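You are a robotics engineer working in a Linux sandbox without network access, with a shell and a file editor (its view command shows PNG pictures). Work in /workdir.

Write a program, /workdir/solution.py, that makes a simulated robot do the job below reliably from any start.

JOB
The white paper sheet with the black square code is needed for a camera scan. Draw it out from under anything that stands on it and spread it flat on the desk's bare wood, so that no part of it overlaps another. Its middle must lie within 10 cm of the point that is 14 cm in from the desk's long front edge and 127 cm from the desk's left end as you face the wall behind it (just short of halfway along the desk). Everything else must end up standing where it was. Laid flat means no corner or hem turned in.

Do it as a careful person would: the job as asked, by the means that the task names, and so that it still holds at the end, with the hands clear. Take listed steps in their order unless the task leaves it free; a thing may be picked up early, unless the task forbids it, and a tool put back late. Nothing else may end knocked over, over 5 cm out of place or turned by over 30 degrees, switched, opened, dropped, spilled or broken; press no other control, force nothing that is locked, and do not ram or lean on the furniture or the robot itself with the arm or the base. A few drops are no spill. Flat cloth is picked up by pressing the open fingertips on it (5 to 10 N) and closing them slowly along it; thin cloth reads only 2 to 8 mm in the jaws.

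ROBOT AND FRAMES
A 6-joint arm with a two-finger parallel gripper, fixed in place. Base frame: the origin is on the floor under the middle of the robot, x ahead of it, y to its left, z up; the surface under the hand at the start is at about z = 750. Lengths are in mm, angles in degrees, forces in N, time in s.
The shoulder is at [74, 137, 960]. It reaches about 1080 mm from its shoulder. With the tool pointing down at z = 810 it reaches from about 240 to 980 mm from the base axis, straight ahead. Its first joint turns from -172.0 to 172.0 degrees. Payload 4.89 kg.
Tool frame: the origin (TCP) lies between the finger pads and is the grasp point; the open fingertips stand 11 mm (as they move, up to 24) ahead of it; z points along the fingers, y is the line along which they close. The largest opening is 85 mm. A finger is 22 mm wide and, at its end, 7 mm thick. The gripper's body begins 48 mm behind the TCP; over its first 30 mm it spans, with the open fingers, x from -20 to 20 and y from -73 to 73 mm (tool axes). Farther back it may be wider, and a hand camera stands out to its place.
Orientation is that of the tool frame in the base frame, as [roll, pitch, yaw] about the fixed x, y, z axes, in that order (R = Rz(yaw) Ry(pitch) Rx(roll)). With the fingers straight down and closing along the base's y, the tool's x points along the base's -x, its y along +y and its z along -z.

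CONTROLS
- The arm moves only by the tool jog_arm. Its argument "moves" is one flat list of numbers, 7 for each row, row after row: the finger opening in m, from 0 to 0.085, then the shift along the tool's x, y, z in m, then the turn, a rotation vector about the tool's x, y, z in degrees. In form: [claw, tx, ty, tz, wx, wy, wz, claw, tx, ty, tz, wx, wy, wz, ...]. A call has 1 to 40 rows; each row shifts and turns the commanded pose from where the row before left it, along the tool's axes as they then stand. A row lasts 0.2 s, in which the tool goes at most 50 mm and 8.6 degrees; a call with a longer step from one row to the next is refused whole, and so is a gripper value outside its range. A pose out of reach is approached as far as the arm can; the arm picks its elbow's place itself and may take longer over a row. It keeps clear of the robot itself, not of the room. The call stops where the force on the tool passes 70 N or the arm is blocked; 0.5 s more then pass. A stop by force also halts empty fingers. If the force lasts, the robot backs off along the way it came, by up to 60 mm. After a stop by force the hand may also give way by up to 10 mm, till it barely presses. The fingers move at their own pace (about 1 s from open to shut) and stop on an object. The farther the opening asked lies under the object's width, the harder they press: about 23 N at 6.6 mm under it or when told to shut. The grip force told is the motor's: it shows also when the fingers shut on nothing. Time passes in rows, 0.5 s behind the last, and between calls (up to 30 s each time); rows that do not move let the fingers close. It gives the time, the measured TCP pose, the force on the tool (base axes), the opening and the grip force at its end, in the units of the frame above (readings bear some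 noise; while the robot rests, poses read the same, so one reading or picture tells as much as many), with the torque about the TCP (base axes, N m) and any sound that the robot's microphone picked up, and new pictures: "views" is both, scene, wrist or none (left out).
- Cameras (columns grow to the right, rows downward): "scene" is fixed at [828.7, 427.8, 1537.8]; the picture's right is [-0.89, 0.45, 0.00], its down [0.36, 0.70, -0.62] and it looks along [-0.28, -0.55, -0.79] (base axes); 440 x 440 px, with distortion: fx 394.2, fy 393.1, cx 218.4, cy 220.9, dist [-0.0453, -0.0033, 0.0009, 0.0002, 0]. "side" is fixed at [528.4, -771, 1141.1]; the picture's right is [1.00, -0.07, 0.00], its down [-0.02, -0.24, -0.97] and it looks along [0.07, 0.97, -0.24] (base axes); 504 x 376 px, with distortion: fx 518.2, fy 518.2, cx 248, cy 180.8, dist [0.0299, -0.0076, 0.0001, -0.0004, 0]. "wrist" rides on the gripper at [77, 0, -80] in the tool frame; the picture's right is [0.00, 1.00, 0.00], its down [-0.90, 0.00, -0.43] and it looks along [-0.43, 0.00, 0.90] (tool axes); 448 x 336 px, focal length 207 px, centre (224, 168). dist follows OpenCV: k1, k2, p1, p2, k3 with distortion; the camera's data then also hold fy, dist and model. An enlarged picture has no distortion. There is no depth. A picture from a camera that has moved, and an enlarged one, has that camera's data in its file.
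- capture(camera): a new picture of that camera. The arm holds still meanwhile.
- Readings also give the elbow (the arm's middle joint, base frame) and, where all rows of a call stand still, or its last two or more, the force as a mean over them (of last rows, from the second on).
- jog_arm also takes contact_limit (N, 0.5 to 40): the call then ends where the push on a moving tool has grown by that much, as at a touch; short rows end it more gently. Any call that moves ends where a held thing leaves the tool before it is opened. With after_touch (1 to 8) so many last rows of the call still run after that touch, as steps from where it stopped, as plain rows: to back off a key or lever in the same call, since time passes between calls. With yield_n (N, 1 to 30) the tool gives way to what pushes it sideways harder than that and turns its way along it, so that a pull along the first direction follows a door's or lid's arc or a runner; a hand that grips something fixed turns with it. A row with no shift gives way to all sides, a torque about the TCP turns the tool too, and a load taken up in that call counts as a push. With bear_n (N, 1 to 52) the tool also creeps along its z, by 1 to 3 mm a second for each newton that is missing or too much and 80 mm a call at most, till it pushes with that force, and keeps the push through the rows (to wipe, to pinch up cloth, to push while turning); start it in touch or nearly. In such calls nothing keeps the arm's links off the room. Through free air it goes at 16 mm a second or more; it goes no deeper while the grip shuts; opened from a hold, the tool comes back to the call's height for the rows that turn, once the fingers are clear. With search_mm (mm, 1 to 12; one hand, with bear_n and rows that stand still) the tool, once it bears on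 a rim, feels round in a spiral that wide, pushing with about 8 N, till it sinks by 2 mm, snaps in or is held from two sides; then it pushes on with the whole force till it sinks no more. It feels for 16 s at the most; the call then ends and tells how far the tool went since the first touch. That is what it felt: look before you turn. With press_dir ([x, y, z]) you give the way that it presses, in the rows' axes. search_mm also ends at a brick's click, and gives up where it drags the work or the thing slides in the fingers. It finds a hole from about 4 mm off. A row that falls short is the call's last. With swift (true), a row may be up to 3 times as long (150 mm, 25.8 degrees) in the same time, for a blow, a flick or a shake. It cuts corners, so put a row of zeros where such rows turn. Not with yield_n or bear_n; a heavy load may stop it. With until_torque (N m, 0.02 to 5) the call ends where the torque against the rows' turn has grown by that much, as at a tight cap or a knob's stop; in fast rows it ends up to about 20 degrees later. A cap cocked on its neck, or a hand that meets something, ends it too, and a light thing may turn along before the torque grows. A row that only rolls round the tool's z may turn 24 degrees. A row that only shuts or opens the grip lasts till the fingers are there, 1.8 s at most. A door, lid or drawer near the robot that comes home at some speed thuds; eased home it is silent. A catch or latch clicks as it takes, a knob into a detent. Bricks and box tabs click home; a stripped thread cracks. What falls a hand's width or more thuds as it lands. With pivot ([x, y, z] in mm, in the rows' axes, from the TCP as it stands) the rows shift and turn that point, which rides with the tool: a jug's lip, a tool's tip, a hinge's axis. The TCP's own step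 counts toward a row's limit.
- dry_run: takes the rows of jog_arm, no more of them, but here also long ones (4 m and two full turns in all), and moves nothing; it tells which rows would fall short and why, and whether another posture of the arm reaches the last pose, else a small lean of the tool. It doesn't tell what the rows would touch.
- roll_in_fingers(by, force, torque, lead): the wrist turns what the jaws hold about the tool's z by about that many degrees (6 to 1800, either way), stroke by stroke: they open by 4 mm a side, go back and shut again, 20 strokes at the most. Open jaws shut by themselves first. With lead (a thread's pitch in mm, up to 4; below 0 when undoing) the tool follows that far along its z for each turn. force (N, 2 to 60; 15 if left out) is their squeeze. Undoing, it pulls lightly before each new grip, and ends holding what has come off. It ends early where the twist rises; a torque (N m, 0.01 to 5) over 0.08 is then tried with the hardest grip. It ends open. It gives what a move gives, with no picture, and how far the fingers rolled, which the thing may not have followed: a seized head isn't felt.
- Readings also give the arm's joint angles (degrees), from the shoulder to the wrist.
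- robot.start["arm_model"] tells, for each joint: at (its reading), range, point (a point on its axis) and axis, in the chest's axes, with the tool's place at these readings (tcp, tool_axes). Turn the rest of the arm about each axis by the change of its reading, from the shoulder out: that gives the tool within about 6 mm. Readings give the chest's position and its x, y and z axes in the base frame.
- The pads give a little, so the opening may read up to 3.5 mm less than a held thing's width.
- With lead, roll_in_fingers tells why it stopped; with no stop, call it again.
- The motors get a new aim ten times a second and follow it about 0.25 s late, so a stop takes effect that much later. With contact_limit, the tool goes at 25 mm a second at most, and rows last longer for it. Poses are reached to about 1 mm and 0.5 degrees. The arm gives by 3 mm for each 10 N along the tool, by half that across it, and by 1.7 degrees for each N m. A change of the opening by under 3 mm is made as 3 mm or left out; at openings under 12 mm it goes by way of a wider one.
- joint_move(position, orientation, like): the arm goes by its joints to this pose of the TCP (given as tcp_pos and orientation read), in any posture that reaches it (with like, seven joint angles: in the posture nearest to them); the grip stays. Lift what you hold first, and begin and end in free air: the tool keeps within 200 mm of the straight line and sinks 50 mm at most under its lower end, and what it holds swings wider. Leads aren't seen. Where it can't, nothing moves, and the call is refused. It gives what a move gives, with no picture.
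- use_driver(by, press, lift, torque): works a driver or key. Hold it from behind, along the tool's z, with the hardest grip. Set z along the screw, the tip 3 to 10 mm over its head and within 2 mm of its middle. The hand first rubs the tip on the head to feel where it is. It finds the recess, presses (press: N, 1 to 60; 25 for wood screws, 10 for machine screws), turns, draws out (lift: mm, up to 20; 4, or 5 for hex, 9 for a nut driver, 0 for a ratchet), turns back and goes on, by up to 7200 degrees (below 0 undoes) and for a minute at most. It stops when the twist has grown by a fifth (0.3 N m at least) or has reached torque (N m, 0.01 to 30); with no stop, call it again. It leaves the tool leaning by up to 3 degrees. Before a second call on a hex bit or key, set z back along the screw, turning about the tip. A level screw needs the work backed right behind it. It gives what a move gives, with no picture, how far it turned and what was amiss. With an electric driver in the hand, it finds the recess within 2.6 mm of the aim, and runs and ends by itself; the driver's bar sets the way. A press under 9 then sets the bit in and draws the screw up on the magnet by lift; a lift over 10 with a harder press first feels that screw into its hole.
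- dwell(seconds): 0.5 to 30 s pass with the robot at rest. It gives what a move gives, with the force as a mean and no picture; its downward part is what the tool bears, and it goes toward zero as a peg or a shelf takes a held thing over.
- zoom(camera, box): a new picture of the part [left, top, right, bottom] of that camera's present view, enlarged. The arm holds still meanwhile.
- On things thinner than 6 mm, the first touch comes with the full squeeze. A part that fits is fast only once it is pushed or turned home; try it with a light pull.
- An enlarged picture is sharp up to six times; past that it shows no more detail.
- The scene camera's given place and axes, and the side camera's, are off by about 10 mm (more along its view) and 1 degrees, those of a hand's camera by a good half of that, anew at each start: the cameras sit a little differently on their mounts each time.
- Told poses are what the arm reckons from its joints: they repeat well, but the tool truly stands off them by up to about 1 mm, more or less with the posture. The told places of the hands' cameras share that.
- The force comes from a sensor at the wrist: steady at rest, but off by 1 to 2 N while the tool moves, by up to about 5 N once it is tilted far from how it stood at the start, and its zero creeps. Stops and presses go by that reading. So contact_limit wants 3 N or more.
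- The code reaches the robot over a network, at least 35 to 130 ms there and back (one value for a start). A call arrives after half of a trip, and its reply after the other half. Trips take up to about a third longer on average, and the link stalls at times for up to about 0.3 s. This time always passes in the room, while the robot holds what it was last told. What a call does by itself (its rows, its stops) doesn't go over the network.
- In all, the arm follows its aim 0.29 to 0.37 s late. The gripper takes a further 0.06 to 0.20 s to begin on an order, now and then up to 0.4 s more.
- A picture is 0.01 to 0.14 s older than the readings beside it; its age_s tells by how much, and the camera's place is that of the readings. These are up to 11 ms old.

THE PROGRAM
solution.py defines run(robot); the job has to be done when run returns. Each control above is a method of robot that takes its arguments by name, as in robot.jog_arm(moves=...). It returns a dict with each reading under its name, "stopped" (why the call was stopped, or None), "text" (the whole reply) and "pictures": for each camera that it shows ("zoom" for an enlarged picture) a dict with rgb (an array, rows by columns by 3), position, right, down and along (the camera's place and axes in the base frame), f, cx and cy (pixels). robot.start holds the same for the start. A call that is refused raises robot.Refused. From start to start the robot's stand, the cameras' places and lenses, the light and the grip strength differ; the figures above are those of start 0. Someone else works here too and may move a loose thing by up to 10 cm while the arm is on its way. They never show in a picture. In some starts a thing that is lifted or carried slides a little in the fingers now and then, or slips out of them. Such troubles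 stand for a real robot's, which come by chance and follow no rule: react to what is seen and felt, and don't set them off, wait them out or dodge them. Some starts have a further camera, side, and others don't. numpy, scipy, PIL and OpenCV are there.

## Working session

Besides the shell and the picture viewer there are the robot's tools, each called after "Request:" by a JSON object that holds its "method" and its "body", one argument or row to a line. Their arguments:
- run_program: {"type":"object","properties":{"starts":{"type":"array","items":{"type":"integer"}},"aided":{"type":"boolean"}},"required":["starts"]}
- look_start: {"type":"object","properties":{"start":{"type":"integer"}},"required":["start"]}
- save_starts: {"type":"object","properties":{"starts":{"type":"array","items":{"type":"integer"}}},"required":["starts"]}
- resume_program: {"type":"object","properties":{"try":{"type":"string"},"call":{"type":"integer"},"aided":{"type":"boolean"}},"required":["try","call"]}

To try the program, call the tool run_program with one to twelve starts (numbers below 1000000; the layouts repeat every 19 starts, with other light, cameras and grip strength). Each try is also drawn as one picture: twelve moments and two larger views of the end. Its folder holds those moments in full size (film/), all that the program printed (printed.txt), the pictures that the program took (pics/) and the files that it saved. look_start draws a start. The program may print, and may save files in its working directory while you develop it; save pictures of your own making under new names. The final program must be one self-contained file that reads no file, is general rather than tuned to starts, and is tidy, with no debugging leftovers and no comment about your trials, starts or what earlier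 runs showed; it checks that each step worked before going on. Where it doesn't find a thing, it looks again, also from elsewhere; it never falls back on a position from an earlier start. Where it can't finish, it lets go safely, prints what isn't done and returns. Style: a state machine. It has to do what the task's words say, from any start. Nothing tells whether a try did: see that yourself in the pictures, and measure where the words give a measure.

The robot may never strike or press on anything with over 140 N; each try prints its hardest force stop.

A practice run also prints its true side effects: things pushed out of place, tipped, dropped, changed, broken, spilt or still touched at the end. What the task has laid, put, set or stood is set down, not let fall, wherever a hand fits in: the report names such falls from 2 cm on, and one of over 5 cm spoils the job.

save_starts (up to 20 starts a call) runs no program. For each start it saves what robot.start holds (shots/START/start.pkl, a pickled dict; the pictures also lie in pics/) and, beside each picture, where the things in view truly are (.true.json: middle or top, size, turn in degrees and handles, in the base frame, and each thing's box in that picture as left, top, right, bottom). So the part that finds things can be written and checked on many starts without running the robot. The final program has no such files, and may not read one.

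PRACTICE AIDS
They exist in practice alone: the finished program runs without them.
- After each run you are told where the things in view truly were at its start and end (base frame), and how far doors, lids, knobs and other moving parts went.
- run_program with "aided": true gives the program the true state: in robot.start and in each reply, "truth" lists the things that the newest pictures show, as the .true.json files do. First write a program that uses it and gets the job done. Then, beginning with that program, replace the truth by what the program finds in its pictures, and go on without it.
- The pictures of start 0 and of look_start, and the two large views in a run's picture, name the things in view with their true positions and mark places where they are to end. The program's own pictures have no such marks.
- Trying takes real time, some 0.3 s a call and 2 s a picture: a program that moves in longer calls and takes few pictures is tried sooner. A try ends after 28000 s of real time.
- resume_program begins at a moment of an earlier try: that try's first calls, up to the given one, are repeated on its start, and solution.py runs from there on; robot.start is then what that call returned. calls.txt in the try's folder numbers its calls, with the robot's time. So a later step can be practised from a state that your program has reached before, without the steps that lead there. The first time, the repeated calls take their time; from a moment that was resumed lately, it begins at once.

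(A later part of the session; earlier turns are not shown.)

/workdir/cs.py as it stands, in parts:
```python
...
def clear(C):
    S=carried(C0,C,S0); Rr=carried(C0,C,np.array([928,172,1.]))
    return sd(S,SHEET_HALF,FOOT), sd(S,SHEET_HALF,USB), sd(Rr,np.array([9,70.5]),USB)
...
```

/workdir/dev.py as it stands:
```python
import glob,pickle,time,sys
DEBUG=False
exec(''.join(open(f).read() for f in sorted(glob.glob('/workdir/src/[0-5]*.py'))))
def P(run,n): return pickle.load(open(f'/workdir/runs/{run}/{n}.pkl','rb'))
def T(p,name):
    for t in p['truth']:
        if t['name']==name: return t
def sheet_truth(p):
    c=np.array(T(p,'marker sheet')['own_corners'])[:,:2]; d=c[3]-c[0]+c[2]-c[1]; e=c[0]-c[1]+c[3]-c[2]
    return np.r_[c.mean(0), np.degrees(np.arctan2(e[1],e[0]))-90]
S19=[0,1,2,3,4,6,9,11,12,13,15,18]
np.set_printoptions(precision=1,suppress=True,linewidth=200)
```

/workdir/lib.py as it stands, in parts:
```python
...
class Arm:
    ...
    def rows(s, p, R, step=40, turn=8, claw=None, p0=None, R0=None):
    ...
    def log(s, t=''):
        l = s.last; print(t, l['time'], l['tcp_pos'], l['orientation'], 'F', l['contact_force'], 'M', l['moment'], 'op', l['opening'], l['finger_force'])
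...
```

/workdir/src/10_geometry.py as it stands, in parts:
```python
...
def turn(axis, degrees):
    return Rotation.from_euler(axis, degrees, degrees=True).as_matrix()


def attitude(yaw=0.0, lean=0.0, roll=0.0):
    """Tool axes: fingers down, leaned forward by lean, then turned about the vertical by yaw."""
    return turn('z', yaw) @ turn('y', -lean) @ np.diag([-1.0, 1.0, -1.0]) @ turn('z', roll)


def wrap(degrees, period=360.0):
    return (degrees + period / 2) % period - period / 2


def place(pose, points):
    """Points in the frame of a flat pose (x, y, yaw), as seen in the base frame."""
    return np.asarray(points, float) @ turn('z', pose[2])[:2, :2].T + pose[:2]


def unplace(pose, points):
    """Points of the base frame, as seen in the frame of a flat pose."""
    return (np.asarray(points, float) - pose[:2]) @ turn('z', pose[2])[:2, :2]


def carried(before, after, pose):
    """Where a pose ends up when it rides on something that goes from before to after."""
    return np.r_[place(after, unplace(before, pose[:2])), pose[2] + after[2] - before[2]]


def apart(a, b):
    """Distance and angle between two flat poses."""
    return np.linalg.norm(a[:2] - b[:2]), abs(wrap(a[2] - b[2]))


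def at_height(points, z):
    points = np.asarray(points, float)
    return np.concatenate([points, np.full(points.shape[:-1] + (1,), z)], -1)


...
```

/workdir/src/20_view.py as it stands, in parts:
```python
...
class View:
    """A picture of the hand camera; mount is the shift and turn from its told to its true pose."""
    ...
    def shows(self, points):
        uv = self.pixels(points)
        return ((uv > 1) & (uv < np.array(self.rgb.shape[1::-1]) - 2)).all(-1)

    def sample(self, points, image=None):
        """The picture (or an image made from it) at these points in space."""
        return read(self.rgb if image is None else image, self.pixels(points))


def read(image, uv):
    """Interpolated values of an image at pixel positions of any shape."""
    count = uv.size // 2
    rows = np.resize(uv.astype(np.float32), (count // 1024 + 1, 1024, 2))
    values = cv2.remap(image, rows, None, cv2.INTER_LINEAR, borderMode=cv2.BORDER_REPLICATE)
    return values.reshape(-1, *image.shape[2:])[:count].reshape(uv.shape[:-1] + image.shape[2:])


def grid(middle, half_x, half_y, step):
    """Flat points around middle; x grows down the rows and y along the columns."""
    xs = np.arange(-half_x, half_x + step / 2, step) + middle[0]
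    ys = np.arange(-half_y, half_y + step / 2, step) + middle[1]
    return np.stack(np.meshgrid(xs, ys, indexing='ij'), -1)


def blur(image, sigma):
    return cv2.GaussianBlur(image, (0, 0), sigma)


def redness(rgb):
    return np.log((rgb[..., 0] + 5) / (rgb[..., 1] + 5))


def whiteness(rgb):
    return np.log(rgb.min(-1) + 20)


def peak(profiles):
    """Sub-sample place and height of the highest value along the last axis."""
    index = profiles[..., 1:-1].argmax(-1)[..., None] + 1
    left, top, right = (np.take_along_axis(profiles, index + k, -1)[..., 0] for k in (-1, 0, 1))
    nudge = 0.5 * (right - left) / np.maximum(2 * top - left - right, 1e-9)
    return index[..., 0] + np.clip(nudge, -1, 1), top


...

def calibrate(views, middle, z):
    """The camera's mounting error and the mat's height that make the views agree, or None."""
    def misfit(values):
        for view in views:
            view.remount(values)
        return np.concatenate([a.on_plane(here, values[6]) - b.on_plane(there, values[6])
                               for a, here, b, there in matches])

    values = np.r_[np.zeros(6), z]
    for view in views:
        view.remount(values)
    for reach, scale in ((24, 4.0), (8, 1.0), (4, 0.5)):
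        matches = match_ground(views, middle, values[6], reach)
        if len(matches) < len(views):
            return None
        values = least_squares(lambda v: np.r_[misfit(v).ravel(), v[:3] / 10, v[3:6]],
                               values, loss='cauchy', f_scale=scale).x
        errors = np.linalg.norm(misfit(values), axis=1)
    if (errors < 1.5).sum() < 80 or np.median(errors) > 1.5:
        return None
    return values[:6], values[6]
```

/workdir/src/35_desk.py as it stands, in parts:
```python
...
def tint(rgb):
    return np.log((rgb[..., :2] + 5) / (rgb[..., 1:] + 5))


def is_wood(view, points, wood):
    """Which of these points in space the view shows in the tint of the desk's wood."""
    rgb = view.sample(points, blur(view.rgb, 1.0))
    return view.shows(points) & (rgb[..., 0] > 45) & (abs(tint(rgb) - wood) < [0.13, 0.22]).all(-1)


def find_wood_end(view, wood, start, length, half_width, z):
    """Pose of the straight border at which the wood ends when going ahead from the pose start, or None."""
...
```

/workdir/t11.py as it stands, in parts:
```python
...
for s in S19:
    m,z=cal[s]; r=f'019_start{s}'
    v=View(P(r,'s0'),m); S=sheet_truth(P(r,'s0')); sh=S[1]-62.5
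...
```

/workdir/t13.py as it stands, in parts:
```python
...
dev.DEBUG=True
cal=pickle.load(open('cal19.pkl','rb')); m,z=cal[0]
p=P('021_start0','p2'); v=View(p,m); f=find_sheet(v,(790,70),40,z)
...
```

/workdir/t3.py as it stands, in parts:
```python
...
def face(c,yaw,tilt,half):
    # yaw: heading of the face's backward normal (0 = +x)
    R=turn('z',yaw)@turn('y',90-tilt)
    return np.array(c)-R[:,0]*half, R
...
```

```bash
cd /workdir && mkdir -p old && cp -r src old/src1 && cat > src/00_head.py <<'E'
"""Draws the code sheet out from under the things on it and lays it flat on the desk's bare wood.

The phone is lifted aside. The sheet is then towed to the edge of the mat by a pressing fingertip, with
the receiver and the wires riding on it. These are slid back to where they were, the sheet is slid to
its place and the phone is stood back. Lengths are in mm, angles in degrees, forces in N; a flat pose
is (x, y, yaw), and offsets are (ahead, left, up) for someone who faces the desk.
"""
from collections import Counter
from enum import Enum

import cv2
import numpy as np
from scipy.optimize import least_squares
from scipy.spatial.transform import Rotation

# The job
GOAL_FROM_FRONT = 140.0
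GOAL_FROM_LEFT = 1270.0
EDGE_MARGIN = 15.0                    # the sheet is laid this much further from the desk's edge

# The things
TABLE_HEIGHT = 750.0
SHEET_HALF = np.array([105.0, 148.5])
CODE_HALF = 45.0
WIRE_THICKNESS = 1.5

# The gripper; its points are given in the tool frame
OPEN, PHONE_GRIP, FORK, COMB, SHUT = 85.0, 60.0, 70.0, 20.0, 0.0
TIP = np.array([0.0, 0.0, 24.0])      # middle of the fingertips when they are nearly shut
HEEL = np.array([11.0, 0.0, 24.0])    # their edge that touches the ground when the hand leans
TOE = np.array([-11.0, 0.0, 17.5])    # their opposite edge when they are spread to a fork


E
python - <<'E'
import re,textwrap
s=open('src/10_geometry.py').read().lstrip('\n').rstrip('\n')+'\n\n\n'; open('src/10_geometry.py','w').write(s)
s=open('src/20_view.py').read().rstrip('\n')+'\n\n\n'; open('src/20_view.py','w').write(s)
s=open('src/35_desk.py').read().rstrip('\n')+'\n\n\n'; open('src/25_desk.py','w').write(s)
import os; os.remove('src/35_desk.py')
E
cat > src/30_sheet.py <<'E'
# ------------------------------------------------------------------ the sheet

def outline(half_x, half_y, step):
    """Points on the border of a rectangle, their outward normals and the number of their side."""
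    points, normals, sides = [], [], []
    for side, normal in enumerate(np.array([[-1.0, 0], [0, -1], [1, 0], [0, 1]])):
        length = abs(normal @ [half_y, half_x]) - step / 2
        along = np.linspace(-length, length, int(2 * length / step) + 1)[:, None] * normal[::-1]
        points.append(normal * [half_x, half_y] + along)
        normals.append(np.tile(normal, (len(along), 1)))
        sides.append(np.full(len(along), side))
    return np.concatenate(points), np.concatenate(normals), np.concatenate(sides)


class Sheet:
    """The white sheet with the black code in its middle; yaw 0 has a long side facing the robot."""

    name = 'sheet'
    zoom = 1.6
    eyes = ((-300, -40, 330), (-230, -100, 400), (-230, -240, 300))

    def find(self, view, near, reach, z):
        """Its pose within reach of the spot near, or None."""
        white = blur(whiteness(view.rgb), 0.8)
        pose = self.guess(view, white, near, reach, z)
        points, normals, sides = outline(*SHEET_HALF, 5.0)
        for span in (20.0, 8.0, 4.0):
            offsets = np.linspace(-span, span, 33)
            probes = at_height(place(pose, points[:, None] + normals[:, None] * offsets[:, None]), z)
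            out = at_height(place(np.r_[0, 0, pose[2]], normals), 0)[:, None] * 2.0
            index, fall = peak(view.sample(probes - out, white) - view.sample(probes + out, white))
            seen = (fall > 0.15) & view.shows(probes).all(1)
            if seen.sum() < 40:
                return None
            edge = place(pose, points + normals * np.interp(index, np.arange(33), offsets)[:, None])

            def misfit(trial):
                return ((unplace(trial, edge) - points) * normals).sum(1)
            pose = least_squares(lambda trial: misfit(trial)[seen], pose, loss='cauchy', f_scale=span / 6).x
        good = seen & (abs(misfit(pose)) < 3.0)
        shares = np.array([good[sides == side].mean() for side in range(4)])
        if good.mean() < 0.35 or min(shares[::2].max(), shares[1::2].max()) < 0.3:
            return None
        code = view.sample(at_height(place(pose, grid((0, 0), 34, 34, 2)), z), white)
        paper = view.sample(at_height(place(pose, (points - 10 * normals)[good]), z), white)
        return pose if (code < np.median(paper) - 0.3).mean() > 0.15 else None

    @staticmethod
    def guess(view, white, near, reach, z):
        """The pose at which a rectangle of its size is whitest inside and darkest around."""
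        step = 5.0
        window = grid((0, 0), 195, 195, step)
        spots = at_height(grid(near, reach + 195, reach + 195, step), z)
        low, high = np.percentile(white, [50, 99])
        top = np.clip((view.sample(spots, white) - low) / max(high - low, 0.5), 0, 0.8) * view.shows(spots)
        best_score, best = -np.inf, None
        for yaw in range(-90, 90, 3):
            depth = (SHEET_HALF - abs(unplace(np.r_[0, 0, yaw], window))).min(-1)
            shape = np.where(depth > 0, np.where(depth < 25, 1.0, 0.3), -1.0 * (depth > -20))
            scores = cv2.matchTemplate(top.astype(np.float32), shape.astype(np.float32), cv2.TM_CCORR)
            if scores.max() > best_score:
                index = np.array(np.unravel_index(scores.argmax(), scores.shape))
                best_score, best = scores.max(), np.r_[near[:2] + index * step - reach, yaw]
        return best

    @staticmethod
    def lies_open(view, pose, wood, z):
        """Whether the view shows paper right into all four corners, and bare wood all around."""
        inner, outer = (at_height(place(pose, outline(*(SHEET_HALF + grow), 3.0)[0]), z) for grow in (-5, 8))
        white = whiteness(view.sample(inner))
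        return (white > np.median(white) - 0.5).all() and is_wood(view, outer, wood).mean() > 0.9


SHEET = Sheet()


E
cat > src/40_panels.py <<'E'
# ------------------------------------------------------------------ the phone and the receiver

class Panel:
    """A device that leans back on its stand; its pose is that of its middle, yaw 0 facing the robot.

    size is (thickness, width, height). lit lists the rectangles of its face that shine, as (left, up,
    half width, half height, brightness), each drawn over the ones before; the first is the whole screen.
    """

    zoom = 1.8

    def __init__(self, name, size, tilt, lit, eyes):
        self.name, self.size, self.lit, self.eyes = name, np.array(size, float), lit, eyes
        self.axes = turn('y', 90 - tilt)
        self.middle_height = abs(self.axes[2]) @ self.size / 2

    def offsets(self, yaw, spots):
        """From the device's middle to spots (left, up) of its face."""
        local = np.insert(np.asarray(spots, float), 0, -self.size[0] / 2, axis=-1)
        return local @ (turn('z', yaw) @ self.axes).T

    def points(self, pose, z, spots):
        return np.r_[pose[:2], z + self.middle_height] + self.offsets(pose[2], spots)

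    def brightness(self, spots):
        values = np.zeros(len(spots))
        for left, up, half_width, half_height, value in self.lit:
            values[(abs(spots - [left, up]) < [half_width, half_height]).all(1)] = value
        return values

    def borders(self, step):
        """Spots on the borders of the lit rectangles and the directions in which it gets darker."""
        parts = [outline(*lit[2:4], step) for lit in self.lit]
        spots = np.concatenate([part[0] + lit[:2] for part, lit in zip(parts, self.lit)])
        return spots, np.concatenate([part[1] for part in parts])

    def find(self, view, near, reach, z):
        """Its pose, standing on height z within reach of the spot near, or None."""
        red, _, blue = np.moveaxis(blur(view.rgb, 0.8), -1, 0)
        glow = blue + 2 * np.maximum(blue - red, 0)
        border, normals = self.borders(12.0)
        inside = grid(self.lit[0][:2], *np.array(self.lit[0][2:4]) - 10, 16).reshape(-1, 2)
        spots = np.concatenate([border + 2.2 * normals, border - 4 * normals, inside])
        pattern = self.brightness(spots) - self.brightness(spots).mean()
        middles = at_height(grid(near, reach, reach, 3.0).reshape(-1, 2), z + self.middle_height)
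        best_score, best = -np.inf, None
        for yaw in range(-48, 49, 8):
            values = view.sample(middles[:, None] + self.offsets(yaw, spots), glow)
            scores = values @ pattern / np.sqrt(values.var(1) + 400)
            if scores.max() > best_score:
                best_score, best = scores.max(), np.r_[middles[scores.argmax(), :2], yaw]
        pose = self.fit_edges(view, glow, best, z)
        if pose is None:
            return None
        colours = view.sample(self.points(pose, z, spots))
        screen = np.median(colours[self.brightness(spots) > 0], axis=0)
        alike = np.corrcoef(colours[:, 2], pattern)[0, 1] > 0.65 and screen[2] > 1.05 * screen[0]
        return pose if alike else None

    def fit_edges(self, view, glow, pose, z):
        """The pose near the given one that puts the screen's borders on the picture's edges, or None."""
        fit = np.r_[pose, 0.0]
        border, normals = self.borders(3.0)
        for span in (6.0, 4.0, 2.5, 2.5):
            steps = np.linspace(-span, span, 25)
            probes = border[:, None] + normals[:, None] * steps[:, None]
            inner, outer = (view.sample(self.points(fit, z, probes + side * normals[:, None]), glow)
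                            for side in (-1.2, 1.2))
            index, fall = peak(inner - outer)
            edge = self.points(fit, z, border + normals * np.interp(index, np.arange(25), steps)[:, None])
            seen = (fall > 12) & view.shows(edge)
            if seen.mean() < 0.5:
                return None

            def misfit(trial):
                axes = turn('z', trial[2]) @ self.axes
                eye, rays = (view.eye - self.points(trial, z, (0, 0))) @ axes, (edge - view.eye) @ axes
                hits = (eye - rays * eye[0] / rays[:, :1])[:, 1:]
                return ((hits - border) * normals).sum(1) - trial[3] * abs(normals[:, 0])
            fit = least_squares(lambda trial: misfit(trial)[seen], fit, loss='cauchy', f_scale=span / 4).x
        return fit[:3] if (seen & (abs(misfit(fit)) < 2.0)).mean() > 0.6 else None


PHONE = Panel('phone', (8, 72, 152), 77, lit=[(0, 0.5, 32.5, 67, 0.55), (0, 59.75, 32.5, 7.75, 1.0)],
              eyes=((-310, 0, 330), (-350, 40, 270), (-310, -120, 330)))
RECEIVER = Panel('receiver', (15, 141, 79), 73, lit=[(0.5, -3.5, 48, 28, 1.0)],
                 eyes=((-320, -150, 330), (-350, -100, 270), (-250, -180, 400)))


E
cat > src/45_wires.py <<'E'
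# ------------------------------------------------------------------ the wires

class Wire:
    """A thin red or dark wire. Its pose is that of the chord between two spots either side of its middle."""

    zoom = 3.0
    eyes = ((-220, -15, 320), (-240, -35, 290), (-200, -5, 300))

    def __init__(self, course, red):
        self.name = 'red wire' if red else 'dark wire'
        self.course, self.red = course, red
        along = np.gradient(course, axis=0)
        self.normals = along[:, ::-1] * [1, -1] / np.linalg.norm(along, axis=1, keepdims=True)

    def contrast(self, view, image, spots, yaw, z):
        """Laid at each of the spots, how far the image stands out over both sides of its course."""
        courses = (place(np.r_[0, 0, yaw], self.course + side * self.normals) for side in (0, -2.2, 2.2))
        on, left, right = (view.sample(at_height(spots[:, None] + course, z + WIRE_THICKNESS / 2), image)
                           for course in courses)
        return np.clip(on - np.maximum(left, right), -0.05, 0.15)

    def find(self, view, near, reach, z):
        """Its pose within reach of the pose near, or None; its two halves may have turned differently."""
        rgb = blur(view.rgb, 0.8)
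        image = redness(rgb) if self.red else -np.log(rgb.max(-1) + 20)
        spots = grid(near, reach, reach, 1.0).reshape(-1, 2)
        yaws = near[2] + np.arange(-36, 37, 1.5)
        halves = (np.array_split(self.contrast(view, image, spots, yaw, z), 2, axis=1) for yaw in yaws)
        scores = np.array([[first.mean(1), second.mean(1)] for first, second in halves])
        totals = scores.max(0).mean(0)
        best = totals.argmax()
        rival = totals[np.linalg.norm(spots - spots[best], axis=1) > 15].max()
        if totals[best] < max(0.05, 1.15 * rival):
            return None
        return np.r_[spots[best], yaws[scores[:, :, best].argmax(0)].mean()]


def find_wires_on_sheet(view, sheet, z):
    """The wires that lie on the sheet's blank part, with their poses."""
    step = 0.5
    local = grid((0, 0), *SHEET_HALF, step)
    points = at_height(place(sheet, local), z + WIRE_THICKNESS / 2)
    rgb = view.sample(points)
    white = blur(whiteness(rgb), 1.0)
    ground = cv2.morphologyEx(white, cv2.MORPH_CLOSE, cv2.getStructuringElement(cv2.MORPH_ELLIPSE, (11, 11)))
    paper = view.shows(points) & (ground > np.percentile(white, 80) - 0.9) & (abs(local).max(-1) > CODE_HALF)
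    labels = cv2.connectedComponents((paper & (ground - white > 0.25)).astype(np.uint8))[1]
    wires = {}
    for label in np.flatnonzero(np.bincount(labels.ravel())[1:] > 150) + 1:
        blob = labels == label
        spots = points[blob][:, :2]
        spread = spots - spots.mean(0)
        along = spread @ np.linalg.svd(spread, full_matrices=False)[2][0]
        if np.ptp(along) < 70 or len(spots) * step ** 2 / np.ptp(along) > 5:
            continue
        stations = np.arange(along.min() + 1.5, along.max() - 1.5, 3.0)
        course = np.array([spots[abs(along - station) < 1.5].mean(0) for station in stations])
        if np.linalg.norm(np.diff(course, 2, axis=0), axis=1).mean() < 0.6:
            red = np.median(redness(rgb[blob])) - np.median(redness(rgb[paper])) > 0.15
            first, second = course[len(course) // 2 + np.array([-4, 5])]
            pose = np.r_[(first + second) / 2, wrap(np.degrees(np.arctan2(*(second - first)[::-1])) - 90, 180)]
            wires[Wire(unplace(pose, course), red)] = pose
    return wires


E
cat > src/60_hand.py <<'E'
# ------------------------------------------------------------------ the hand

class Setback(Exception):
    """A step did not work."""


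class Hand:
    """The arm with its gripper and camera, moved by poses in the base frame."""

    def __init__(self, robot):
        self.robot = robot
        self.note(robot.start)
        self.claw = min(self.opening, OPEN)
        self.flipped = False
        self.mount = np.zeros(6)
        self.lens = View(robot.start['pictures']['wrist'], self.mount)
        self.camera_place = (self.lens.eye - self.tcp) @ self.axes
        self.camera_axes = self.axes.T @ self.lens.axes

    def note(self, reply):
        self.tcp = np.array(reply['tcp_pos'], float)
        self.axes = Rotation.from_euler('xyz', reply['orientation'], degrees=True).as_matrix()
        self.opening = reply['opening']
        self.stopped = reply['stopped']

    def point(self, local):
        return self.tcp + self.axes @ local

    def jog(self, rows, **options):
        """Runs rows of (shift, turn) in the tool's axes; tells whether they ran without a stop."""
        for first in range(0, len(rows), 40):
            moves = [np.r_[self.claw / 1000, row[:3] / 1000, row[3:]] for row in rows[first:first + 40]]
            self.note(self.robot.jog_arm(moves=np.concatenate(moves).tolist(), **options))
            if self.stopped:
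                return False
        return True

    def move(self, tcp, axes, step, spin, **options):
        """Goes straight to a pose, by step mm and spin degrees a row at most."""
        shift = tcp - self.tcp
        twist = Rotation.from_matrix(self.axes.T @ axes).as_rotvec(degrees=True)
        count = int(max(np.linalg.norm(shift) / step, np.linalg.norm(twist) / spin)) + 1
        turned = Rotation.from_rotvec(np.outer(np.arange(count) / count, twist), degrees=True).as_matrix()
        return self.jog([np.r_[shift @ self.axes @ each, twist] / count for each in turned], **options)

    def go(self, tcp, axes, step=40.0):
        """A move through free air."""
        if not self.move(tcp, axes, step, 8.0) or np.linalg.norm(tcp - self.tcp) > 8:
            raise Setback(f'the arm did not get to {tcp.round()}')

    def creep(self, tcp, axes, step=5.0, limit=6.0):
        """A slow move close to things, which ends at a touch."""
        if not self.move(tcp, axes, step, 2.0, contact_limit=limit):
            raise Setback(f'the hand was stopped near {self.tcp.round()}')

    def shift(self, offset):
        """A short move away from a touch."""
        self.move(self.tcp + offset, self.axes, 15.0, 8.0)

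    def lower(self, depth, step, limit):
        """Goes down by depth at most; tells whether something was touched."""
        return not self.move(self.tcp - [0, 0, depth], self.axes, step, 2.0, contact_limit=limit)

    def land(self, local, z, force, step=4.0):
        """Comes down on the surface at height z with a point of the fingers and bears on it."""
        if not self.lower(self.point(local)[2] - z + 10, step, 3.5) or self.point(local)[2] > z + 5:
            raise Setback('the fingertips did not land where they should')
        self.jog([np.zeros(6)] * 3, bear_n=force, press_dir=(-self.axes[2]).tolist())

    def rub(self, local, spot, axes, force, step=3.0):
        """Takes a point of the fingers along the surface to a spot, bearing down all the way."""
        tcp = np.r_[spot[:2], self.point(local)[2]] - axes @ local
        if not self.move(tcp, axes, step, 1.5, bear_n=force, press_dir=(-self.axes[2]).tolist()):
            raise Setback('the fingertips got stuck')

    def grip(self, claw):
        self.claw = claw
        self.jog([np.zeros(6)])

    def flip(self, flipped, spot):
        """Changes between the two postures of the wrist, in the free air over a spot at the desk's edge.

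        Flipped, the camera is over the fingers, so that they can come in almost level.
        """
        if flipped == self.flipped:
            return
        postures = {False: (spot + [0, 0, 300], attitude(), [-20, 0, 0, 100, 106, 90, -20]),
                    True: (spot + [140, 0, 250], attitude(0, 60, 180), [-20, 0, 0, 130, 10, -90, 0])}
        self.go(*postures[self.flipped][:2])
        tcp, axes, joints = postures[flipped]
        angles = Rotation.from_matrix(axes).as_euler('xyz', degrees=True)
        self.note(self.robot.joint_move(position=tcp.tolist(), orientation=angles.tolist(), like=joints))
        if self.stopped:
            raise Setback('the wrist did not turn over')
        self.flipped = flipped

    def view(self, target=None, zoom=1.0):
        """A picture from where the hand is, enlarged around the target."""
        if target is None:
            return View(self.robot.capture(camera='wrist')['pictures']['wrist'], self.mount)
        local = (target - self.point(self.camera_place)) @ self.axes @ self.camera_axes
        size = np.array(self.lens.rgb.shape[1::-1])
        middle = self.lens.centre + self.lens.focal * local[:2] / local[2]
        corner = np.clip(middle - size / zoom / 2, 0, size - size / zoom)
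        box = np.r_[corner, corner + size / zoom].astype(int).tolist()
        return View(self.robot.zoom(camera='wrist', box=box)['pictures']['zoom'], self.mount)

    def look(self, eye, target, zoom, roll=0.0):
        """A picture of the target, taken with the fingers open and the camera at eye."""
        along = (target - eye) / np.linalg.norm(target - eye)
        right = np.cross([0, 0, 1.0], along) / np.linalg.norm(along[:2])
        axes = np.c_[right, np.cross(along, right), along] @ turn('z', roll) @ self.camera_axes.T
        tcp = eye - axes @ self.camera_place
        self.claw = OPEN
        self.go(tcp, axes)
        if self.opening < OPEN - 5:
            self.grip(OPEN)
        return self.view(target, zoom)


E
```

```text
(no output)
```

```bash
cd /workdir && cat > src/70_job.py <<'E'
# ------------------------------------------------------------------ the state machine

class State(Enum):
    """The steps in their order; each is run by the method of Job that has its name."""

    FIND_SHEET = 'finding the sheet'
    CALIBRATE = 'calibrating the hand camera'
    MEASURE_DESK = 'measuring the desk'
    NOTE_PLACES = 'finding the things that stand on the sheet'
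    PARK_PHONE = 'setting the phone aside'
    DRAW_SHEET = 'drawing the sheet out'
    FIND_WIRES = 'finding the wires on the sheet'
    RETURN_WIRES = 'putting the wires back'
    RETURN_RECEIVER = 'putting the receiver back'
    LAY_SHEET = 'laying the sheet flat in its place'
    RETURN_PHONE = 'putting the phone back'
    END = 'ending'


# A step is left out when the one that it needs was given up.
NEEDS = {State.CALIBRATE: State.FIND_SHEET, State.MEASURE_DESK: State.CALIBRATE,
         State.NOTE_PLACES: State.MEASURE_DESK, State.PARK_PHONE: State.NOTE_PLACES,
         State.DRAW_SHEET: State.PARK_PHONE, State.FIND_WIRES: State.DRAW_SHEET,
         State.RETURN_WIRES: State.FIND_WIRES, State.RETURN_RECEIVER: State.NOTE_PLACES,
         State.LAY_SHEET: State.DRAW_SHEET, State.RETURN_PHONE: State.NOTE_PLACES}
MOST_VISITS, MOST_SETBACKS = 14, 6

# Camera places relative to the sheet, and the camera's roll, for the calibration
CALIBRATION_EYES = (((-300, -40, 330), 0), ((-230, -240, 300), -35), ((-330, 0, 250), 45), ((-190, -70, 400), 0))

# The phone
PHONE_HOLD = np.array([-4.0, 0.0, -19.0])   # from its middle to where it is gripped
PHONE_LEAN = 78.0
PHONE_LIFT = 11.0
PHONE_LANE = -127.0                         # it passes this far to the left of the receiver's middle

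# The tow starts just in front of the receiver, the sheet's main load. The path, as (share of the way to
# the mat's edge, mm to the left), keeps the sheet between its neighbours and swings its far corner clear.
TOW_SPOT = (-40.0, 28.0)
TOW_PATH = ((0.22, 5.0), (0.43, 9.0), (0.65, 8.0), (0.87, 5.0), (1.0, 25.0))
TOW_LEAN, TOW_FORCE = 38.0, 20.0
DRAWN_DEPTH = 30.0                          # the receiver's middle stays this far on the mat
LOAD_SPOT, LOAD_RADIUS = (12.0, -7.0), 53.0  # middle and spread of the receiver's friction on the ground

# The hand leans more and more over the wires' last stretch, to reach in under what overhangs there.
SWEEP_STRETCH, SWEEP_LEAN = 75.0, 41.0

# The receiver is pushed on its screen, low down and away from its buttons.
PUSH_HEIGHT, PUSH_LEAN = 20.0, 42.0


class Job:
    """Each state looks first. It passes on if its aim is met; otherwise it acts and has itself checked."""

    def __init__(self, robot):
        self.hand = Hand(robot)
        self.failures = (Setback, robot.Refused)
        self.state = State.FIND_SHEET
        self.visits, self.setbacks, self.undone = Counter(), Counter(), {}
        self.home, self.seen = {}, {}       # poses of the things at first, and as last seen or expected
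        self.wires = []
        self.z = self.wood_z = TABLE_HEIGHT  # heights of the mat and of the wood
        self.yaw = 0.0                      # the desk's
        self.wood = self.mat_edge = self.goal = self.park = self.last_view = None
        self.tows = 0

    def run(self):
        while self.state is not State.END:
            self.step()
        for state, reason in self.undone.items():
            print(f'Not done: {state.value} ({reason}).')
        if not self.undone:
            print('Done: the sheet lies flat in its place and the other things are back where they were.')

    def step(self):
        state = self.state
        self.visits[state] += 1
        if NEEDS.get(state) in self.undone:
            self.undone.setdefault(state, f'it needs {NEEDS[state].value}')
        elif self.visits[state] > MOST_VISITS:
            self.undone.setdefault(state, 'it did not come right')
        if state in self.undone:
            self.state = list(State)[list(State).index(state) + 1]
            return
        try:
            self.state = getattr(self, state.name.lower())()
        except self.failures as setback:
            print(f'Setback in {state.value}: {setback}.')
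            self.setbacks[state] += 1
            if self.setbacks[state] >= MOST_SETBACKS:
                self.undone[state] = str(setback)

    # ---- places and looks

    def near(self, spot, offset=(0, 0, 0)):
        """The point at an offset from a spot of the surface."""
        return np.r_[spot[:2], self.z] + turn('z', self.yaw) @ np.r_[offset, 0][:3]

    def depth(self, spots):
        """How far beyond the mat's front edge spots lie."""
        return unplace(self.mat_edge, spots[..., :2])[..., 0]

    def ground(self, spot):
        return self.wood_z if self.mat_edge is not None and self.depth(spot) < -60 else self.z

    def flip(self, flipped):
        self.hand.flip(flipped, self.near(self.home[SHEET], (-437, -143)))

    def locate(self, thing, reach=110, anchor=None):
        """Looks for a thing around its expected pose, more widely from each further viewpoint."""
        self.flip(False)
        expected = self.seen[thing]
        for count, eye in enumerate(thing.eyes):
            self.last_view = self.hand.look(self.near(expected if anchor is None else anchor, eye),
                                            self.near(expected), thing.zoom / (1 + 0.3 * count))
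            pose = thing.find(self.last_view, expected, reach + 40 * count, self.ground(expected))
            if pose is not None:
                self.seen[thing] = pose
                return pose
        raise Setback(f'the {thing.name} is not in sight')

    # ---- the survey

    def find_sheet(self):
        self.hand.claw = OPEN
        for left in (-50, -250, 150):
            self.hand.go(self.near((470, left), (0, 0, 350)), attitude(lean=12))
            pose = SHEET.find(self.hand.view(), np.array([800.0, left + 50]), 250, self.z)
            if pose is not None:
                self.home[SHEET] = self.seen[SHEET] = pose
                return State.CALIBRATE
        raise Setback('the sheet is not in sight')

    def calibrate(self):
        middle = self.near(self.home[SHEET])
        target = self.near(middle, (-30, 0))
        elsewhere = self.setbacks[State.CALIBRATE] * np.array([-12, -20, 5])
        self.flip(True)
        views = [self.hand.view(target, 2)]
        self.flip(False)
        views += [self.hand.look(middle + eye + elsewhere, target, 2, roll) for eye, roll in CALIBRATION_EYES]
        result = find_mount(views, middle, self.z)
        if result is None:
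            raise Setback('the views do not agree')
        self.hand.mount, self.z = result
        self.wood_z = self.z
        return State.MEASURE_DESK

    def measure_desk(self):
        sheet, elsewhere = self.home[SHEET], 30 * self.setbacks[State.MEASURE_DESK]
        self.hand.go(self.near(sheet, (-450, -110 - elsewhere, 350 + elsewhere)), attitude(lean=12))
        view = self.hand.view()
        ahead = self.near(sheet, (-250, -50))
        self.wood = np.median(tint(view.sample(at_height(grid(ahead, 40, 120, 4), self.z))), axis=(0, 1))
        front = find_wood_end(view, self.wood, np.r_[ahead[:2], 180], 450, 300, self.z)
        self.mat_edge = find_wood_end(view, self.wood, np.r_[ahead[:2], 0], 250, 300, self.z)
        if front is None or self.mat_edge is None:
            raise Setback("the desk's front edge or the mat's is not in sight")
        desk = front - [0, 0, 180]
        self.yaw = desk[2]
        end_view = self.hand.look(self.near(desk, (25, 90 + elsewhere, 550)),
                                  self.near(desk, (GOAL_FROM_FRONT, GOAL_FROM_LEFT)), 2 / (1 + elsewhere / 150))
        start = np.r_[place(desk, (GOAL_FROM_FRONT, GOAL_FROM_LEFT / 2)), self.yaw + 90]
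        end = find_wood_end(end_view, self.wood, start, GOAL_FROM_LEFT, 110, self.z)
        if end is None:
            raise Setback("the desk's left end is not in sight")
        left = unplace(desk, end[:2])[1] - GOAL_FROM_LEFT
        self.goal = np.r_[place(desk, (GOAL_FROM_FRONT + EDGE_MARGIN, left)), self.yaw]

        def bare(spot, half_x, half_y):
            return is_wood(view, at_height(grid(spot, half_x, half_y, 4), self.z), self.wood).mean() > 0.85
        parks = [self.near(self.goal, (ahead, left)) for ahead in (85, 30) for left in (-245, -300)]
        self.park = next((park for park in parks if bare(self.near(park, (25, 0)), 50, 55)), None)
        if self.park is None or not bare(self.goal, *SHEET_HALF):
            raise Setback('there is no bare wood for the sheet and the phone')
        return State.NOTE_PLACES

    def note_places(self):
        self.home[SHEET] = self.locate(SHEET)
        for panel in (PHONE, RECEIVER):
            self.seen.setdefault(panel, self.home[SHEET])
            self.home[panel] = self.locate(panel, 150)
        return State.PARK_PHONE

    # ---- the phone

    def park_phone(self):
        pose = self.locate(PHONE) if self.visits[State.PARK_PHONE] > 1 else self.seen[PHONE]
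        if np.linalg.norm(pose[:2] - self.park[:2]) < 25:
            return State.DRAW_SHEET
        self.carry_phone(outward=True)
        return State.PARK_PHONE

    def return_phone(self):
        distance, angle = apart(self.locate(PHONE), self.home[PHONE])
        if distance < 20 and angle < 12:
            return State.END
        self.carry_phone(outward=False)
        return State.RETURN_RECEIVER

    def phone_stance(self, pose, ahead=0.0, up=0.0):
        """The hand's pose for holding the phone by its sides, moved ahead and up."""
        middle = np.r_[pose[:2], self.z + PHONE.middle_height]
        return middle + turn('z', pose[2]) @ (PHONE_HOLD + [ahead, 0, up]), attitude(pose[2], PHONE_LEAN, 180)

    def face_phone(self):
        """Comes up to the phone, looking again at each halt, until it is where the hand aims."""
        self.flip(True)
        for halt, (ahead, up) in enumerate([(-190, 70)] + [(-108, 23)] * 3):
            expected = self.seen[PHONE]
            self.hand.go(*self.phone_stance(expected, ahead, up), step=30)
            view = self.hand.view(self.near(expected, (0, 0, PHONE.middle_height)), 1.4)
            pose = PHONE.find(view, expected, 110, self.ground(expected))
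            if pose is None:
                break
            self.seen[PHONE] = pose
            distance, angle = apart(pose, expected)
            if halt > 0 and distance < 10 and angle < 4:
                return pose
        self.hand.go(*self.phone_stance(expected, -190, 70), step=30)
        raise Setback('the phone is not where it was seen')

    def phone_route(self, pose, outward):
        """The rest of the way between the phone's home and its parking place, through the lane."""
        home = self.home[PHONE]
        aside = unplace(np.r_[home[:2], self.yaw], self.near(self.home[RECEIVER], (0, PHONE_LANE))[:2])[1]
        spots = [self.near(home, (2, 0)), self.near(home, (0, aside)),
                 self.near(home, (-65 - self.depth(home), aside)), self.park]
        spots = np.array(spots if outward else spots[::-1])[:, :2]
        legs = np.diff(spots, axis=0)
        shares = np.clip(((pose[:2] - spots[:-1]) * legs).sum(1) / ((legs ** 2).sum(1) + 1e-6), 0, 1)
        leg = np.linalg.norm(spots[:-1] + shares[:, None] * legs - pose[:2], axis=1).argmin()
        return at_height(spots[leg + 1:], home[2])

    def carry_phone(self, outward):
        """Takes the phone along its route just clear of the ground and sets it down, early if need be."""
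        hand = self.hand
        pose = self.face_phone()

        def held():
            return abs(hand.opening - PHONE.size[1]) < 4
        try:
            hand.creep(*self.phone_stance(pose))
            hand.grip(PHONE_GRIP)
            for halt in [pose, *self.phone_route(pose, outward)]:
                if not held():
                    raise Setback('the phone is not in the fingers')
                hand.creep(*self.phone_stance(halt, up=PHONE_LIFT))
        finally:
            if hand.claw == PHONE_GRIP:
                yaw = np.degrees(np.arctan2(hand.axes[1, 2], hand.axes[0, 2]))
                self.seen[PHONE] = np.r_[place(np.r_[hand.tcp[:2], yaw], -PHONE_HOLD[:2]), yaw]
                if held():
                    hand.lower(PHONE_LIFT + 10, 2.0, 3.0)
                hand.grip(OPEN)
            hand.shift(-100 * hand.axes[:, 2])
            hand.go(*self.phone_stance(self.seen[PHONE], -190, 70), step=30)

    # ---- the sheet

    def draw_sheet(self):
        sheet, home = self.locate(SHEET), self.home[RECEIVER]
        receiver = self.seen[RECEIVER] = carried(self.home[SHEET], sheet, home)
        start = self.near(home, TOW_SPOT)
        spot = carried(self.home[SHEET], sheet, start)
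        path = [self.near(start, (share * (9 - self.depth(start)), left)) for share, left in TOW_PATH]
        path = [halt for halt in path if self.depth(halt) < self.depth(spot) - 12]
        if path and self.depth(receiver) > DRAWN_DEPTH + 30:
            self.tow(spot, path)
        elif self.depth(receiver) > DRAWN_DEPTH + 8:
            drawn = np.r_[self.near(home, (DRAWN_DEPTH - self.depth(home), 8))[:2], home[2] - 2]
            self.steer(sheet, place(receiver, LOAD_SPOT), carried(receiver, drawn, sheet))
        else:
            return State.FIND_WIRES
        return State.DRAW_SHEET

    def tow(self, spot, path):
        """Pulls the loaded sheet over the mat with the leaning fingers, pressing harder each time."""
        hand, axes = self.hand, attitude(self.yaw, TOW_LEAN)
        force = TOW_FORCE + 4 * min(self.tows, 3)
        self.tows += 1
        hand.claw = SHUT
        for offset, step in (((-210, -100, 125), 40), ((-90, -5, 35), 30), ((0, 0, 17), 20)):
            hand.go(self.near(spot, offset) - axes @ HEEL, axes, step)
        try:
            hand.land(HEEL, self.z, force)
            for halt in path:
                hand.rub(HEEL, halt, axes, force)
        finally:
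            self.seen[SHEET] = self.seen[SHEET] + np.r_[hand.point(HEEL)[:2] - spot[:2], 0]
            hand.shift([0, 0, 30])
            hand.go(self.near(hand.tcp, (-90, -100, 150)), axes)

    def steer(self, sheet, load, target):
        """Slides the loaded sheet to a pose, pulling on the line along which the load's friction acts."""
        way = place(target, unplace(sheet, load)) - load
        spots = self.press_spots(sheet)
        arms = spots - load
        moments = arms[:, 0] * way[1] - arms[:, 1] * way[0] - LOAD_RADIUS ** 2 * np.radians(target[2] - sheet[2])
        costs = abs(moments) / np.linalg.norm(way) + 0.1 * np.linalg.norm(arms, axis=1)
        self.slide(sheet, spots[costs.argmin()], [target], 12.0)

    def press_spots(self, sheet):
        """Spots of the sheet that rest on the wood, with room for the upright hand beside the receiver."""
        spots = place(sheet, grid((0, 0), *(SHEET_HALF - 20), 4).reshape(-1, 2))
        left = unplace(np.r_[self.home[RECEIVER][:2], self.yaw], spots)[:, 1]
        spots = spots[(self.depth(spots) < -25) & (left < -60)]
        if not len(spots):
            raise Setback('no part of the sheet rests on the wood')
        return spots

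    def slide(self, sheet, spot, poses, force):
        """Presses the upright fingers on a spot of the sheet and takes the sheet through the poses."""
        hand = self.hand
        press = np.r_[spot, self.yaw - (poses[-1][2] - sheet[2]) / 2]
        hand.claw = SHUT
        hand.go(self.near(spot, (-30, -10, 160)), attitude(press[2]))
        hand.go(self.near(spot, (0, 0, 40)), attitude(press[2]), step=20)
        try:
            hand.land(TIP, self.z, force)
            self.wood_z = hand.point(TIP)[2]
            for pose in poses:
                halt = carried(sheet, pose, press)
                hand.rub(TIP, halt, attitude(halt[2]), force, step=4.0)
                self.seen[SHEET] = pose
        finally:
            hand.shift([0, 0, 30])
            hand.go(self.near(hand.tcp, (-20, -10, 220)), hand.axes)

    def lay_sheet(self):
        sheet = self.locate(SHEET, 150)
        goal = np.r_[self.goal[:2], sheet[2] + wrap(self.yaw - sheet[2], 180)]
        distance, angle = apart(sheet, goal)
        if distance > 20 or angle > 6:
            spots = self.press_spots(sheet)
            spot = spots[np.linalg.norm(spots - sheet[:2], axis=1).argmin()]
            self.slide(sheet, spot, [sheet + (goal - sheet) * [0.5, 0.5, 0], goal], 10.0)
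            return State.RETURN_RECEIVER
        elsewhere = 15 * self.setbacks[State.LAY_SHEET]
        view = self.hand.look(self.near(sheet, (-170 + elsewhere, -elsewhere, 400)), self.near(sheet), 1.6)
        if not SHEET.lies_open(view, sheet, self.wood, self.wood_z):
            raise Setback('the sheet does not lie open on bare wood')
        return State.RETURN_PHONE

    # ---- the wires

    def find_wires(self):
        sheet, found = self.seen[SHEET], {}
        target = self.near(place(sheet, (70, 50)))
        for eye in ((-120, 0, 320), (-140, -20, 290), (-100, 0, 300)):
            view = self.hand.look(self.near(self.home[SHEET], eye), target, 2.2)
            found = max(found, find_wires_on_sheet(view, sheet, self.z), key=len)
            if len(found) > 1:
                break
        if not found:
            raise Setback('no wire is in sight')
        self.wires = list(found)
        for wire, pose in found.items():
            self.seen[wire], self.home[wire] = pose, carried(sheet, self.home[SHEET], pose)
        return State.RETURN_WIRES

    def return_wires(self):
        end = min((self.home[wire] for wire in self.wires), key=self.depth)
        poses = {wire: self.locate(wire, 40, anchor=end) for wire in self.wires}
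        astray = [wire for wire in self.wires if apart(poses[wire], self.home[wire])[0] > 30]
        if not astray:
            return State.RETURN_RECEIVER
        self.sweep(astray, min((poses[wire] for wire in astray), key=self.depth), end)
        return State.RETURN_WIRES

    def sweep(self, wires, start, end):
        """Lays the fingertips lightly on the nearest wire and slides it, with those behind it, to end."""
        hand = self.hand

        def stance(pose):
            lean = SWEEP_LEAN * np.clip(1 - (self.depth(end) - self.depth(pose)) / SWEEP_STRETCH, 0, 1)
            return self.near(pose, (-7, 0)), attitude((pose[2] + self.yaw) / 2, lean), lean
        heel, axes, _ = stance(start)
        upright = attitude((start[2] + self.yaw) / 2)
        shaft = self.near(end, (-115, 0))
        hand.claw = COMB
        hand.go(self.near(shaft, (0, 0, 210)), upright)
        try:
            hand.creep(self.near(shaft, (0, 0, 45)), upright)
            hand.creep(heel + [0, 0, 10] - axes @ HEEL, axes)
            hand.land(HEEL, self.z, 3.0, step=2.0)
            last = np.r_[self.near(end, (0, 4))[:2], end[2]]
            for halt in np.linspace(start, last, int(apart(start, last)[0] / 20) + 2)[1:]:
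                heel, axes, lean = stance(halt)
                hand.rub(HEEL, heel, axes, 3.0 + lean / 20, step=2.5)
                self.seen.update({wire: halt for wire in wires})
        finally:
            hand.shift([0, 0, 8])
            hand.go(self.near(shaft, (35, 3, 47)), attitude(self.yaw, 5), step=15)
            hand.go(self.near(shaft, (10, 3, 210)), attitude(self.yaw), step=20)

    # ---- the receiver

    def return_receiver(self):
        pose, home = self.locate(RECEIVER), self.home[RECEIVER]
        distance, angle = apart(pose, home)
        short = self.depth(home) - self.depth(pose)
        if distance < 30 and short < 8 and angle < 8:
            return State.LAY_SHEET
        hand = self.hand
        hand.claw = FORK
        hand.go(*self.push_stance(pose, (-120, -70, 120)))
        hand.go(*self.push_stance(pose, (-55, 0, 30)), step=30)
        try:
            hand.creep(*self.push_stance(pose, (-20, 0, 0)))
            for halt in (pose, pose + (home - pose) * [0.3, 0.6, 0.6], home):
                hand.creep(*self.push_stance(halt), step=3.0, limit=10.0)
                self.seen[RECEIVER] = halt
        finally:
            hand.shift(turn('z', self.yaw) @ [-60, 0, 20])
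            hand.go(self.near(hand.tcp, (-90, -80, 150)), hand.axes)
        return State.RETURN_RECEIVER

    def push_stance(self, pose, offset=(0, 0, 0)):
        """The hand's pose with both spread fingertips on the receiver's screen, moved by offset."""
        axes = attitude(pose[2], PUSH_LEAN)
        toe = np.r_[pose[:2], self.z] + turn('z', pose[2]) @ (np.array([-12, 0, PUSH_HEIGHT]) + offset)
        return toe - axes @ TOE, axes


def run(robot):
    Job(robot).run()
E
sed -i 's/^def calibrate(views, middle, z):/def find_mount(views, middle, z):/' src/20_view.py
sed -i 's/^EDGE_MARGIN = 15.0 /EDGE_MARGIN = 20.0 /' src/00_head.py
cat > tail.py <<'E'


# ======================= development wrapper (not part of the final program)
import pickle as _pk, base64 as _b64, traceback as _tb, time as _time
_RESUME = None
_STOP = None
_NAMES = ('marker sheet', 'video receiver', 'phone', 'black jumper wire', 'red jumper wire', 'usb stick')
def _log(*a):
    with open('log.txt', 'a') as f: print(*a, file=f)
def _tr(r):
    out = []
    for t in r.get('truth', []) or []:
        if t['name'] == 'marker sheet':
            c = np.array(t['own_corners'])[:, :2]; e = c[0] - c[1] + c[3] - c[2]
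            out.append('sheet(%.0f,%.0f,%.1f top%.0f open%s)' % (*c.mean(0), np.degrees(np.arctan2(e[1], e[0])) - 90, t['top_z'], t.get('lies_open')))
        elif t['name'] in _NAMES:
            out.append('%s(%.0f,%.0f,%.0f%s)' % (t['name'][:5], *t['centre'], '' if t.get('yaw') is None else ' y%.0f t%s' % (t['yaw'] + 90, t.get('tilt'))))
    return ' '.join(out)
class _Proxy:
    def __init__(s, robot, n=0):
        s._r = robot; s.start = robot.start; s.Refused = robot.Refused; s.n = n; s.aided = bool(robot.start.get('truth'))
    def __getattr__(s, name):
        def call(**k):
            if name == 'jog_arm' and s.aided and _TRACE and ('bear_n' in k or 'contact_limit' in k): k['views'] = 'wrist'
            r = getattr(s._r, name)(**k); s.n += 1
            if name in ('zoom', 'capture'):
                pic = dict(next(iter(r['pictures'].values()))); pic['truth'] = r.get('truth', [])
                _pk.dump(pic, open('v%03d.pkl' % s.n, 'wb')); _log('%3d %s' % (s.n, name), _tr(r))
            else:
                _log('%3d %.1f %s' % (s.n, r['time'], name[:3]), r['tcp_pos'], r['orientation'], 'F', r['contact_force'], 'op', r['opening'],
                     {a: b for a, b in k.items() if a in ('bear_n', 'contact_limit')} or '', (r['stopped'] or '')[:70], r.get('sound') or '', _tr(r) if 'views' in k else '')
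            return r
        return call
_TRACE = False
_KEYS = 'z wood_z yaw wood mat_edge goal park tows'.split()
def _dump(job):
    key = lambda t: t.name
    return dict({k: getattr(job, k) for k in _KEYS}, state=job.state.name, mount=job.hand.mount, flipped=job.hand.flipped, claw=job.hand.claw,
                visits={k.name: v for k, v in job.visits.items()}, wires=[(w.course, w.red) for w in job.wires],
                home={key(t): p for t, p in job.home.items()}, seen={key(t): p for t, p in job.seen.items()})
def run(robot):
    np.set_printoptions(precision=1, suppress=True, linewidth=200)
    if _RESUME:
        n, d, lens = _pk.loads(_b64.b64decode(_RESUME))
        proxy = _Proxy(robot, n); proxy.start = robot.jog_arm(moves=[d['claw'] / 1000, 0, 0, 0, 0, 0, 0], views='wrist'); proxy.n += 1
        proxy.aided = bool(proxy.start.get('truth'))
        job = Job(proxy)
        for k in _KEYS: setattr(job, k, d[k])
        job.state = State[d['state']]; job.hand.mount = d['mount']; job.hand.flipped = d['flipped']; job.hand.claw = d['claw']
        job.visits = Counter({State[k]: v for k, v in d['visits'].items()}); job.wires = [Wire(*w) for w in d['wires']]
        things = {t.name: t for t in [SHEET, PHONE, RECEIVER] + job.wires}
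        job.home = {things[k]: v for k, v in d['home'].items()}; job.seen = {things[k]: v for k, v in d['seen'].items()}
    else:
        proxy = _Proxy(robot); job = Job(proxy)
    step = job.step
    def logged():
        before = job.state
        _pk.dump(_dump(job), open('j%03d.pkl' % proxy.n, 'wb'))
        _log('=== call', proxy.n, before.name)
        if _STOP == before.name: job.state = State.END; return
        step()
        _log('    ->', job.state.name, {t.name: p.round(1).tolist() for t, p in job.seen.items()})
        if before is State.NOTE_PLACES: _log('    mount', job.hand.mount, 'z', job.z, 'yaw', job.yaw, 'mat', job.mat_edge, 'goal', job.goal, 'park', job.park)
    job.step = logged
    job.run()
E
cat > mk.py <<'E'
"""mk.py final | dev [stop=STATE] [trace] [resume=RUN:CALL]"""
import sys,glob,pickle,base64
src=''.join(open(f).read() for f in sorted(glob.glob('/workdir/src/*.py')))
if sys.argv[1]=='dev':
    t=open('/workdir/tail.py').read()
    for a in sys.argv[2:]:
        if a.startswith('stop='): t=t.replace('_STOP = None','_STOP = %r'%a[5:])
        if a=='trace': t=t.replace('_TRACE = False','_TRACE = True')
        if a.startswith('resume='):
            r,n=a[7:].split(':'); d=pickle.load(open('/workdir/runs/%s/j%03d.pkl'%(r,int(n)),'rb'))
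            t=t.replace('_RESUME = None','_RESUME = %r'%base64.b64encode(pickle.dumps((int(n),d,None))).decode())
    src+=t
open('/workdir/solution.py','w').write(src); compile(src,'s','exec'); print(len(src.splitlines()),'lines; longest',max(map(len,src.split('# =====')[0].splitlines())))
E
sed -i "s#src/\[0-5\]\*.py#src/*.py#" dev.py
cat > t15.py <<'E'
from dev import *
cal=pickle.load(open('cal19.pkl','rb'))
for s in S19:
    m,z=cal[s]; r=f'019_start{s}'; p=P(r,'s0'); t=time.time()
    f=SHEET.find(View(p,np.zeros(6)),np.array([800.,0]),250,750); print(s,None if f is None else f-sheet_truth(p), round(time.time()-t,1), end=' ')
    p=P(r,'c0'); v=View(p,m); print(SHEET.find(v,f,110,z)-sheet_truth(p), PHONE.find(v,f,150,z), RECEIVER.find(v,f,150,z), round(time.time()-t,1))
E
python t15.py; python mk.py dev trace; python -m pyflakes solution.py 2>&1 | head
```

```text
0 [-1.4  1.8  0. ] 0.1 [-1.5 -0.5  0.1] [930.1  23.8  -2.8] [938.2 172.    1. ] 1.5
1 [11.5 -6.3  0.5] 0.1 [ 0.1 -0.5  0. ] [928.7 -76.3  -2.6] [938.3  70.9   0.9] 1.4
2 [  6.6 -13.3   0.1] 0.1 [ 1.8 -1.3 -0.1] [930.1 -27.3  -3.4] [940.6 119.7   0.6] 1.3
3 [-2.5  1.7  0.2] 0.1 [ 0.8 -1.2 -0.1] [928.4  22.3  -3. ] [938.9 169.4   0.7] 1.8
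4 [4.5 2.1 0.3] 0.1 [-4.  -0.2 -0.1] [927.3 -76.   -3.3] [935.9  72.5   0.6] 1.7
6 [  4.7 -10.8   0. ] 0.1 [-1.7 -0.1  0.2] [928.1  24.1  -2.9] [936.7 171.5   1. ] 1.4
9 [-0.8 -8.9  0.2] 0.1 [ 2.1 -0.4  0.3] [929.6  23.4  -2.8] [939.6 169.6   1.2] 1.5
11 [ 4.1 -0.6  0.2] 0.1 [-1.1 -1.  -0.1] [929.6 -26.9  -2.9] [938.5 120.8   0.8] 1.5
12 [ 4.7 -7.5 -0.7] 0.1 [-0.7  0.7  0.2] [930.6  25.1  -2.7] [938.5 173.2   1.1] 2.2
13 [ 6.2 13.   0.8] 0.1 [-1.6  0.2  0. ] [929.8 -75.5  -2.9] [938.3  72.4   0.9] 1.5
15 [-1.1 -6.3 -0.1] 0.1 [-1.1 -1.4 -0. ] [928.5 -77.4  -3.1] [937.8  70.2   0.7] 1.6
18 [-15.9   4.3  -0.2] 0.1 [-0.7  1.5  0.1] [928.3 -24.7  -3.2] [937.9 122.5   0.8] 1.7
1080 lines; longest 113
python3.13: No module named pyflakes
```

```bash
cd /workdir && wc -l src/*.py tail.py
```

```text
   33 src/00_head.py
   50 src/10_geometry.py
  124 src/20_view.py
   31 src/25_desk.py
   76 src/30_sheet.py
   89 src/40_panels.py
   65 src/45_wires.py
  120 src/60_hand.py
  427 src/70_job.py
   65 tail.py
 1080 total
```

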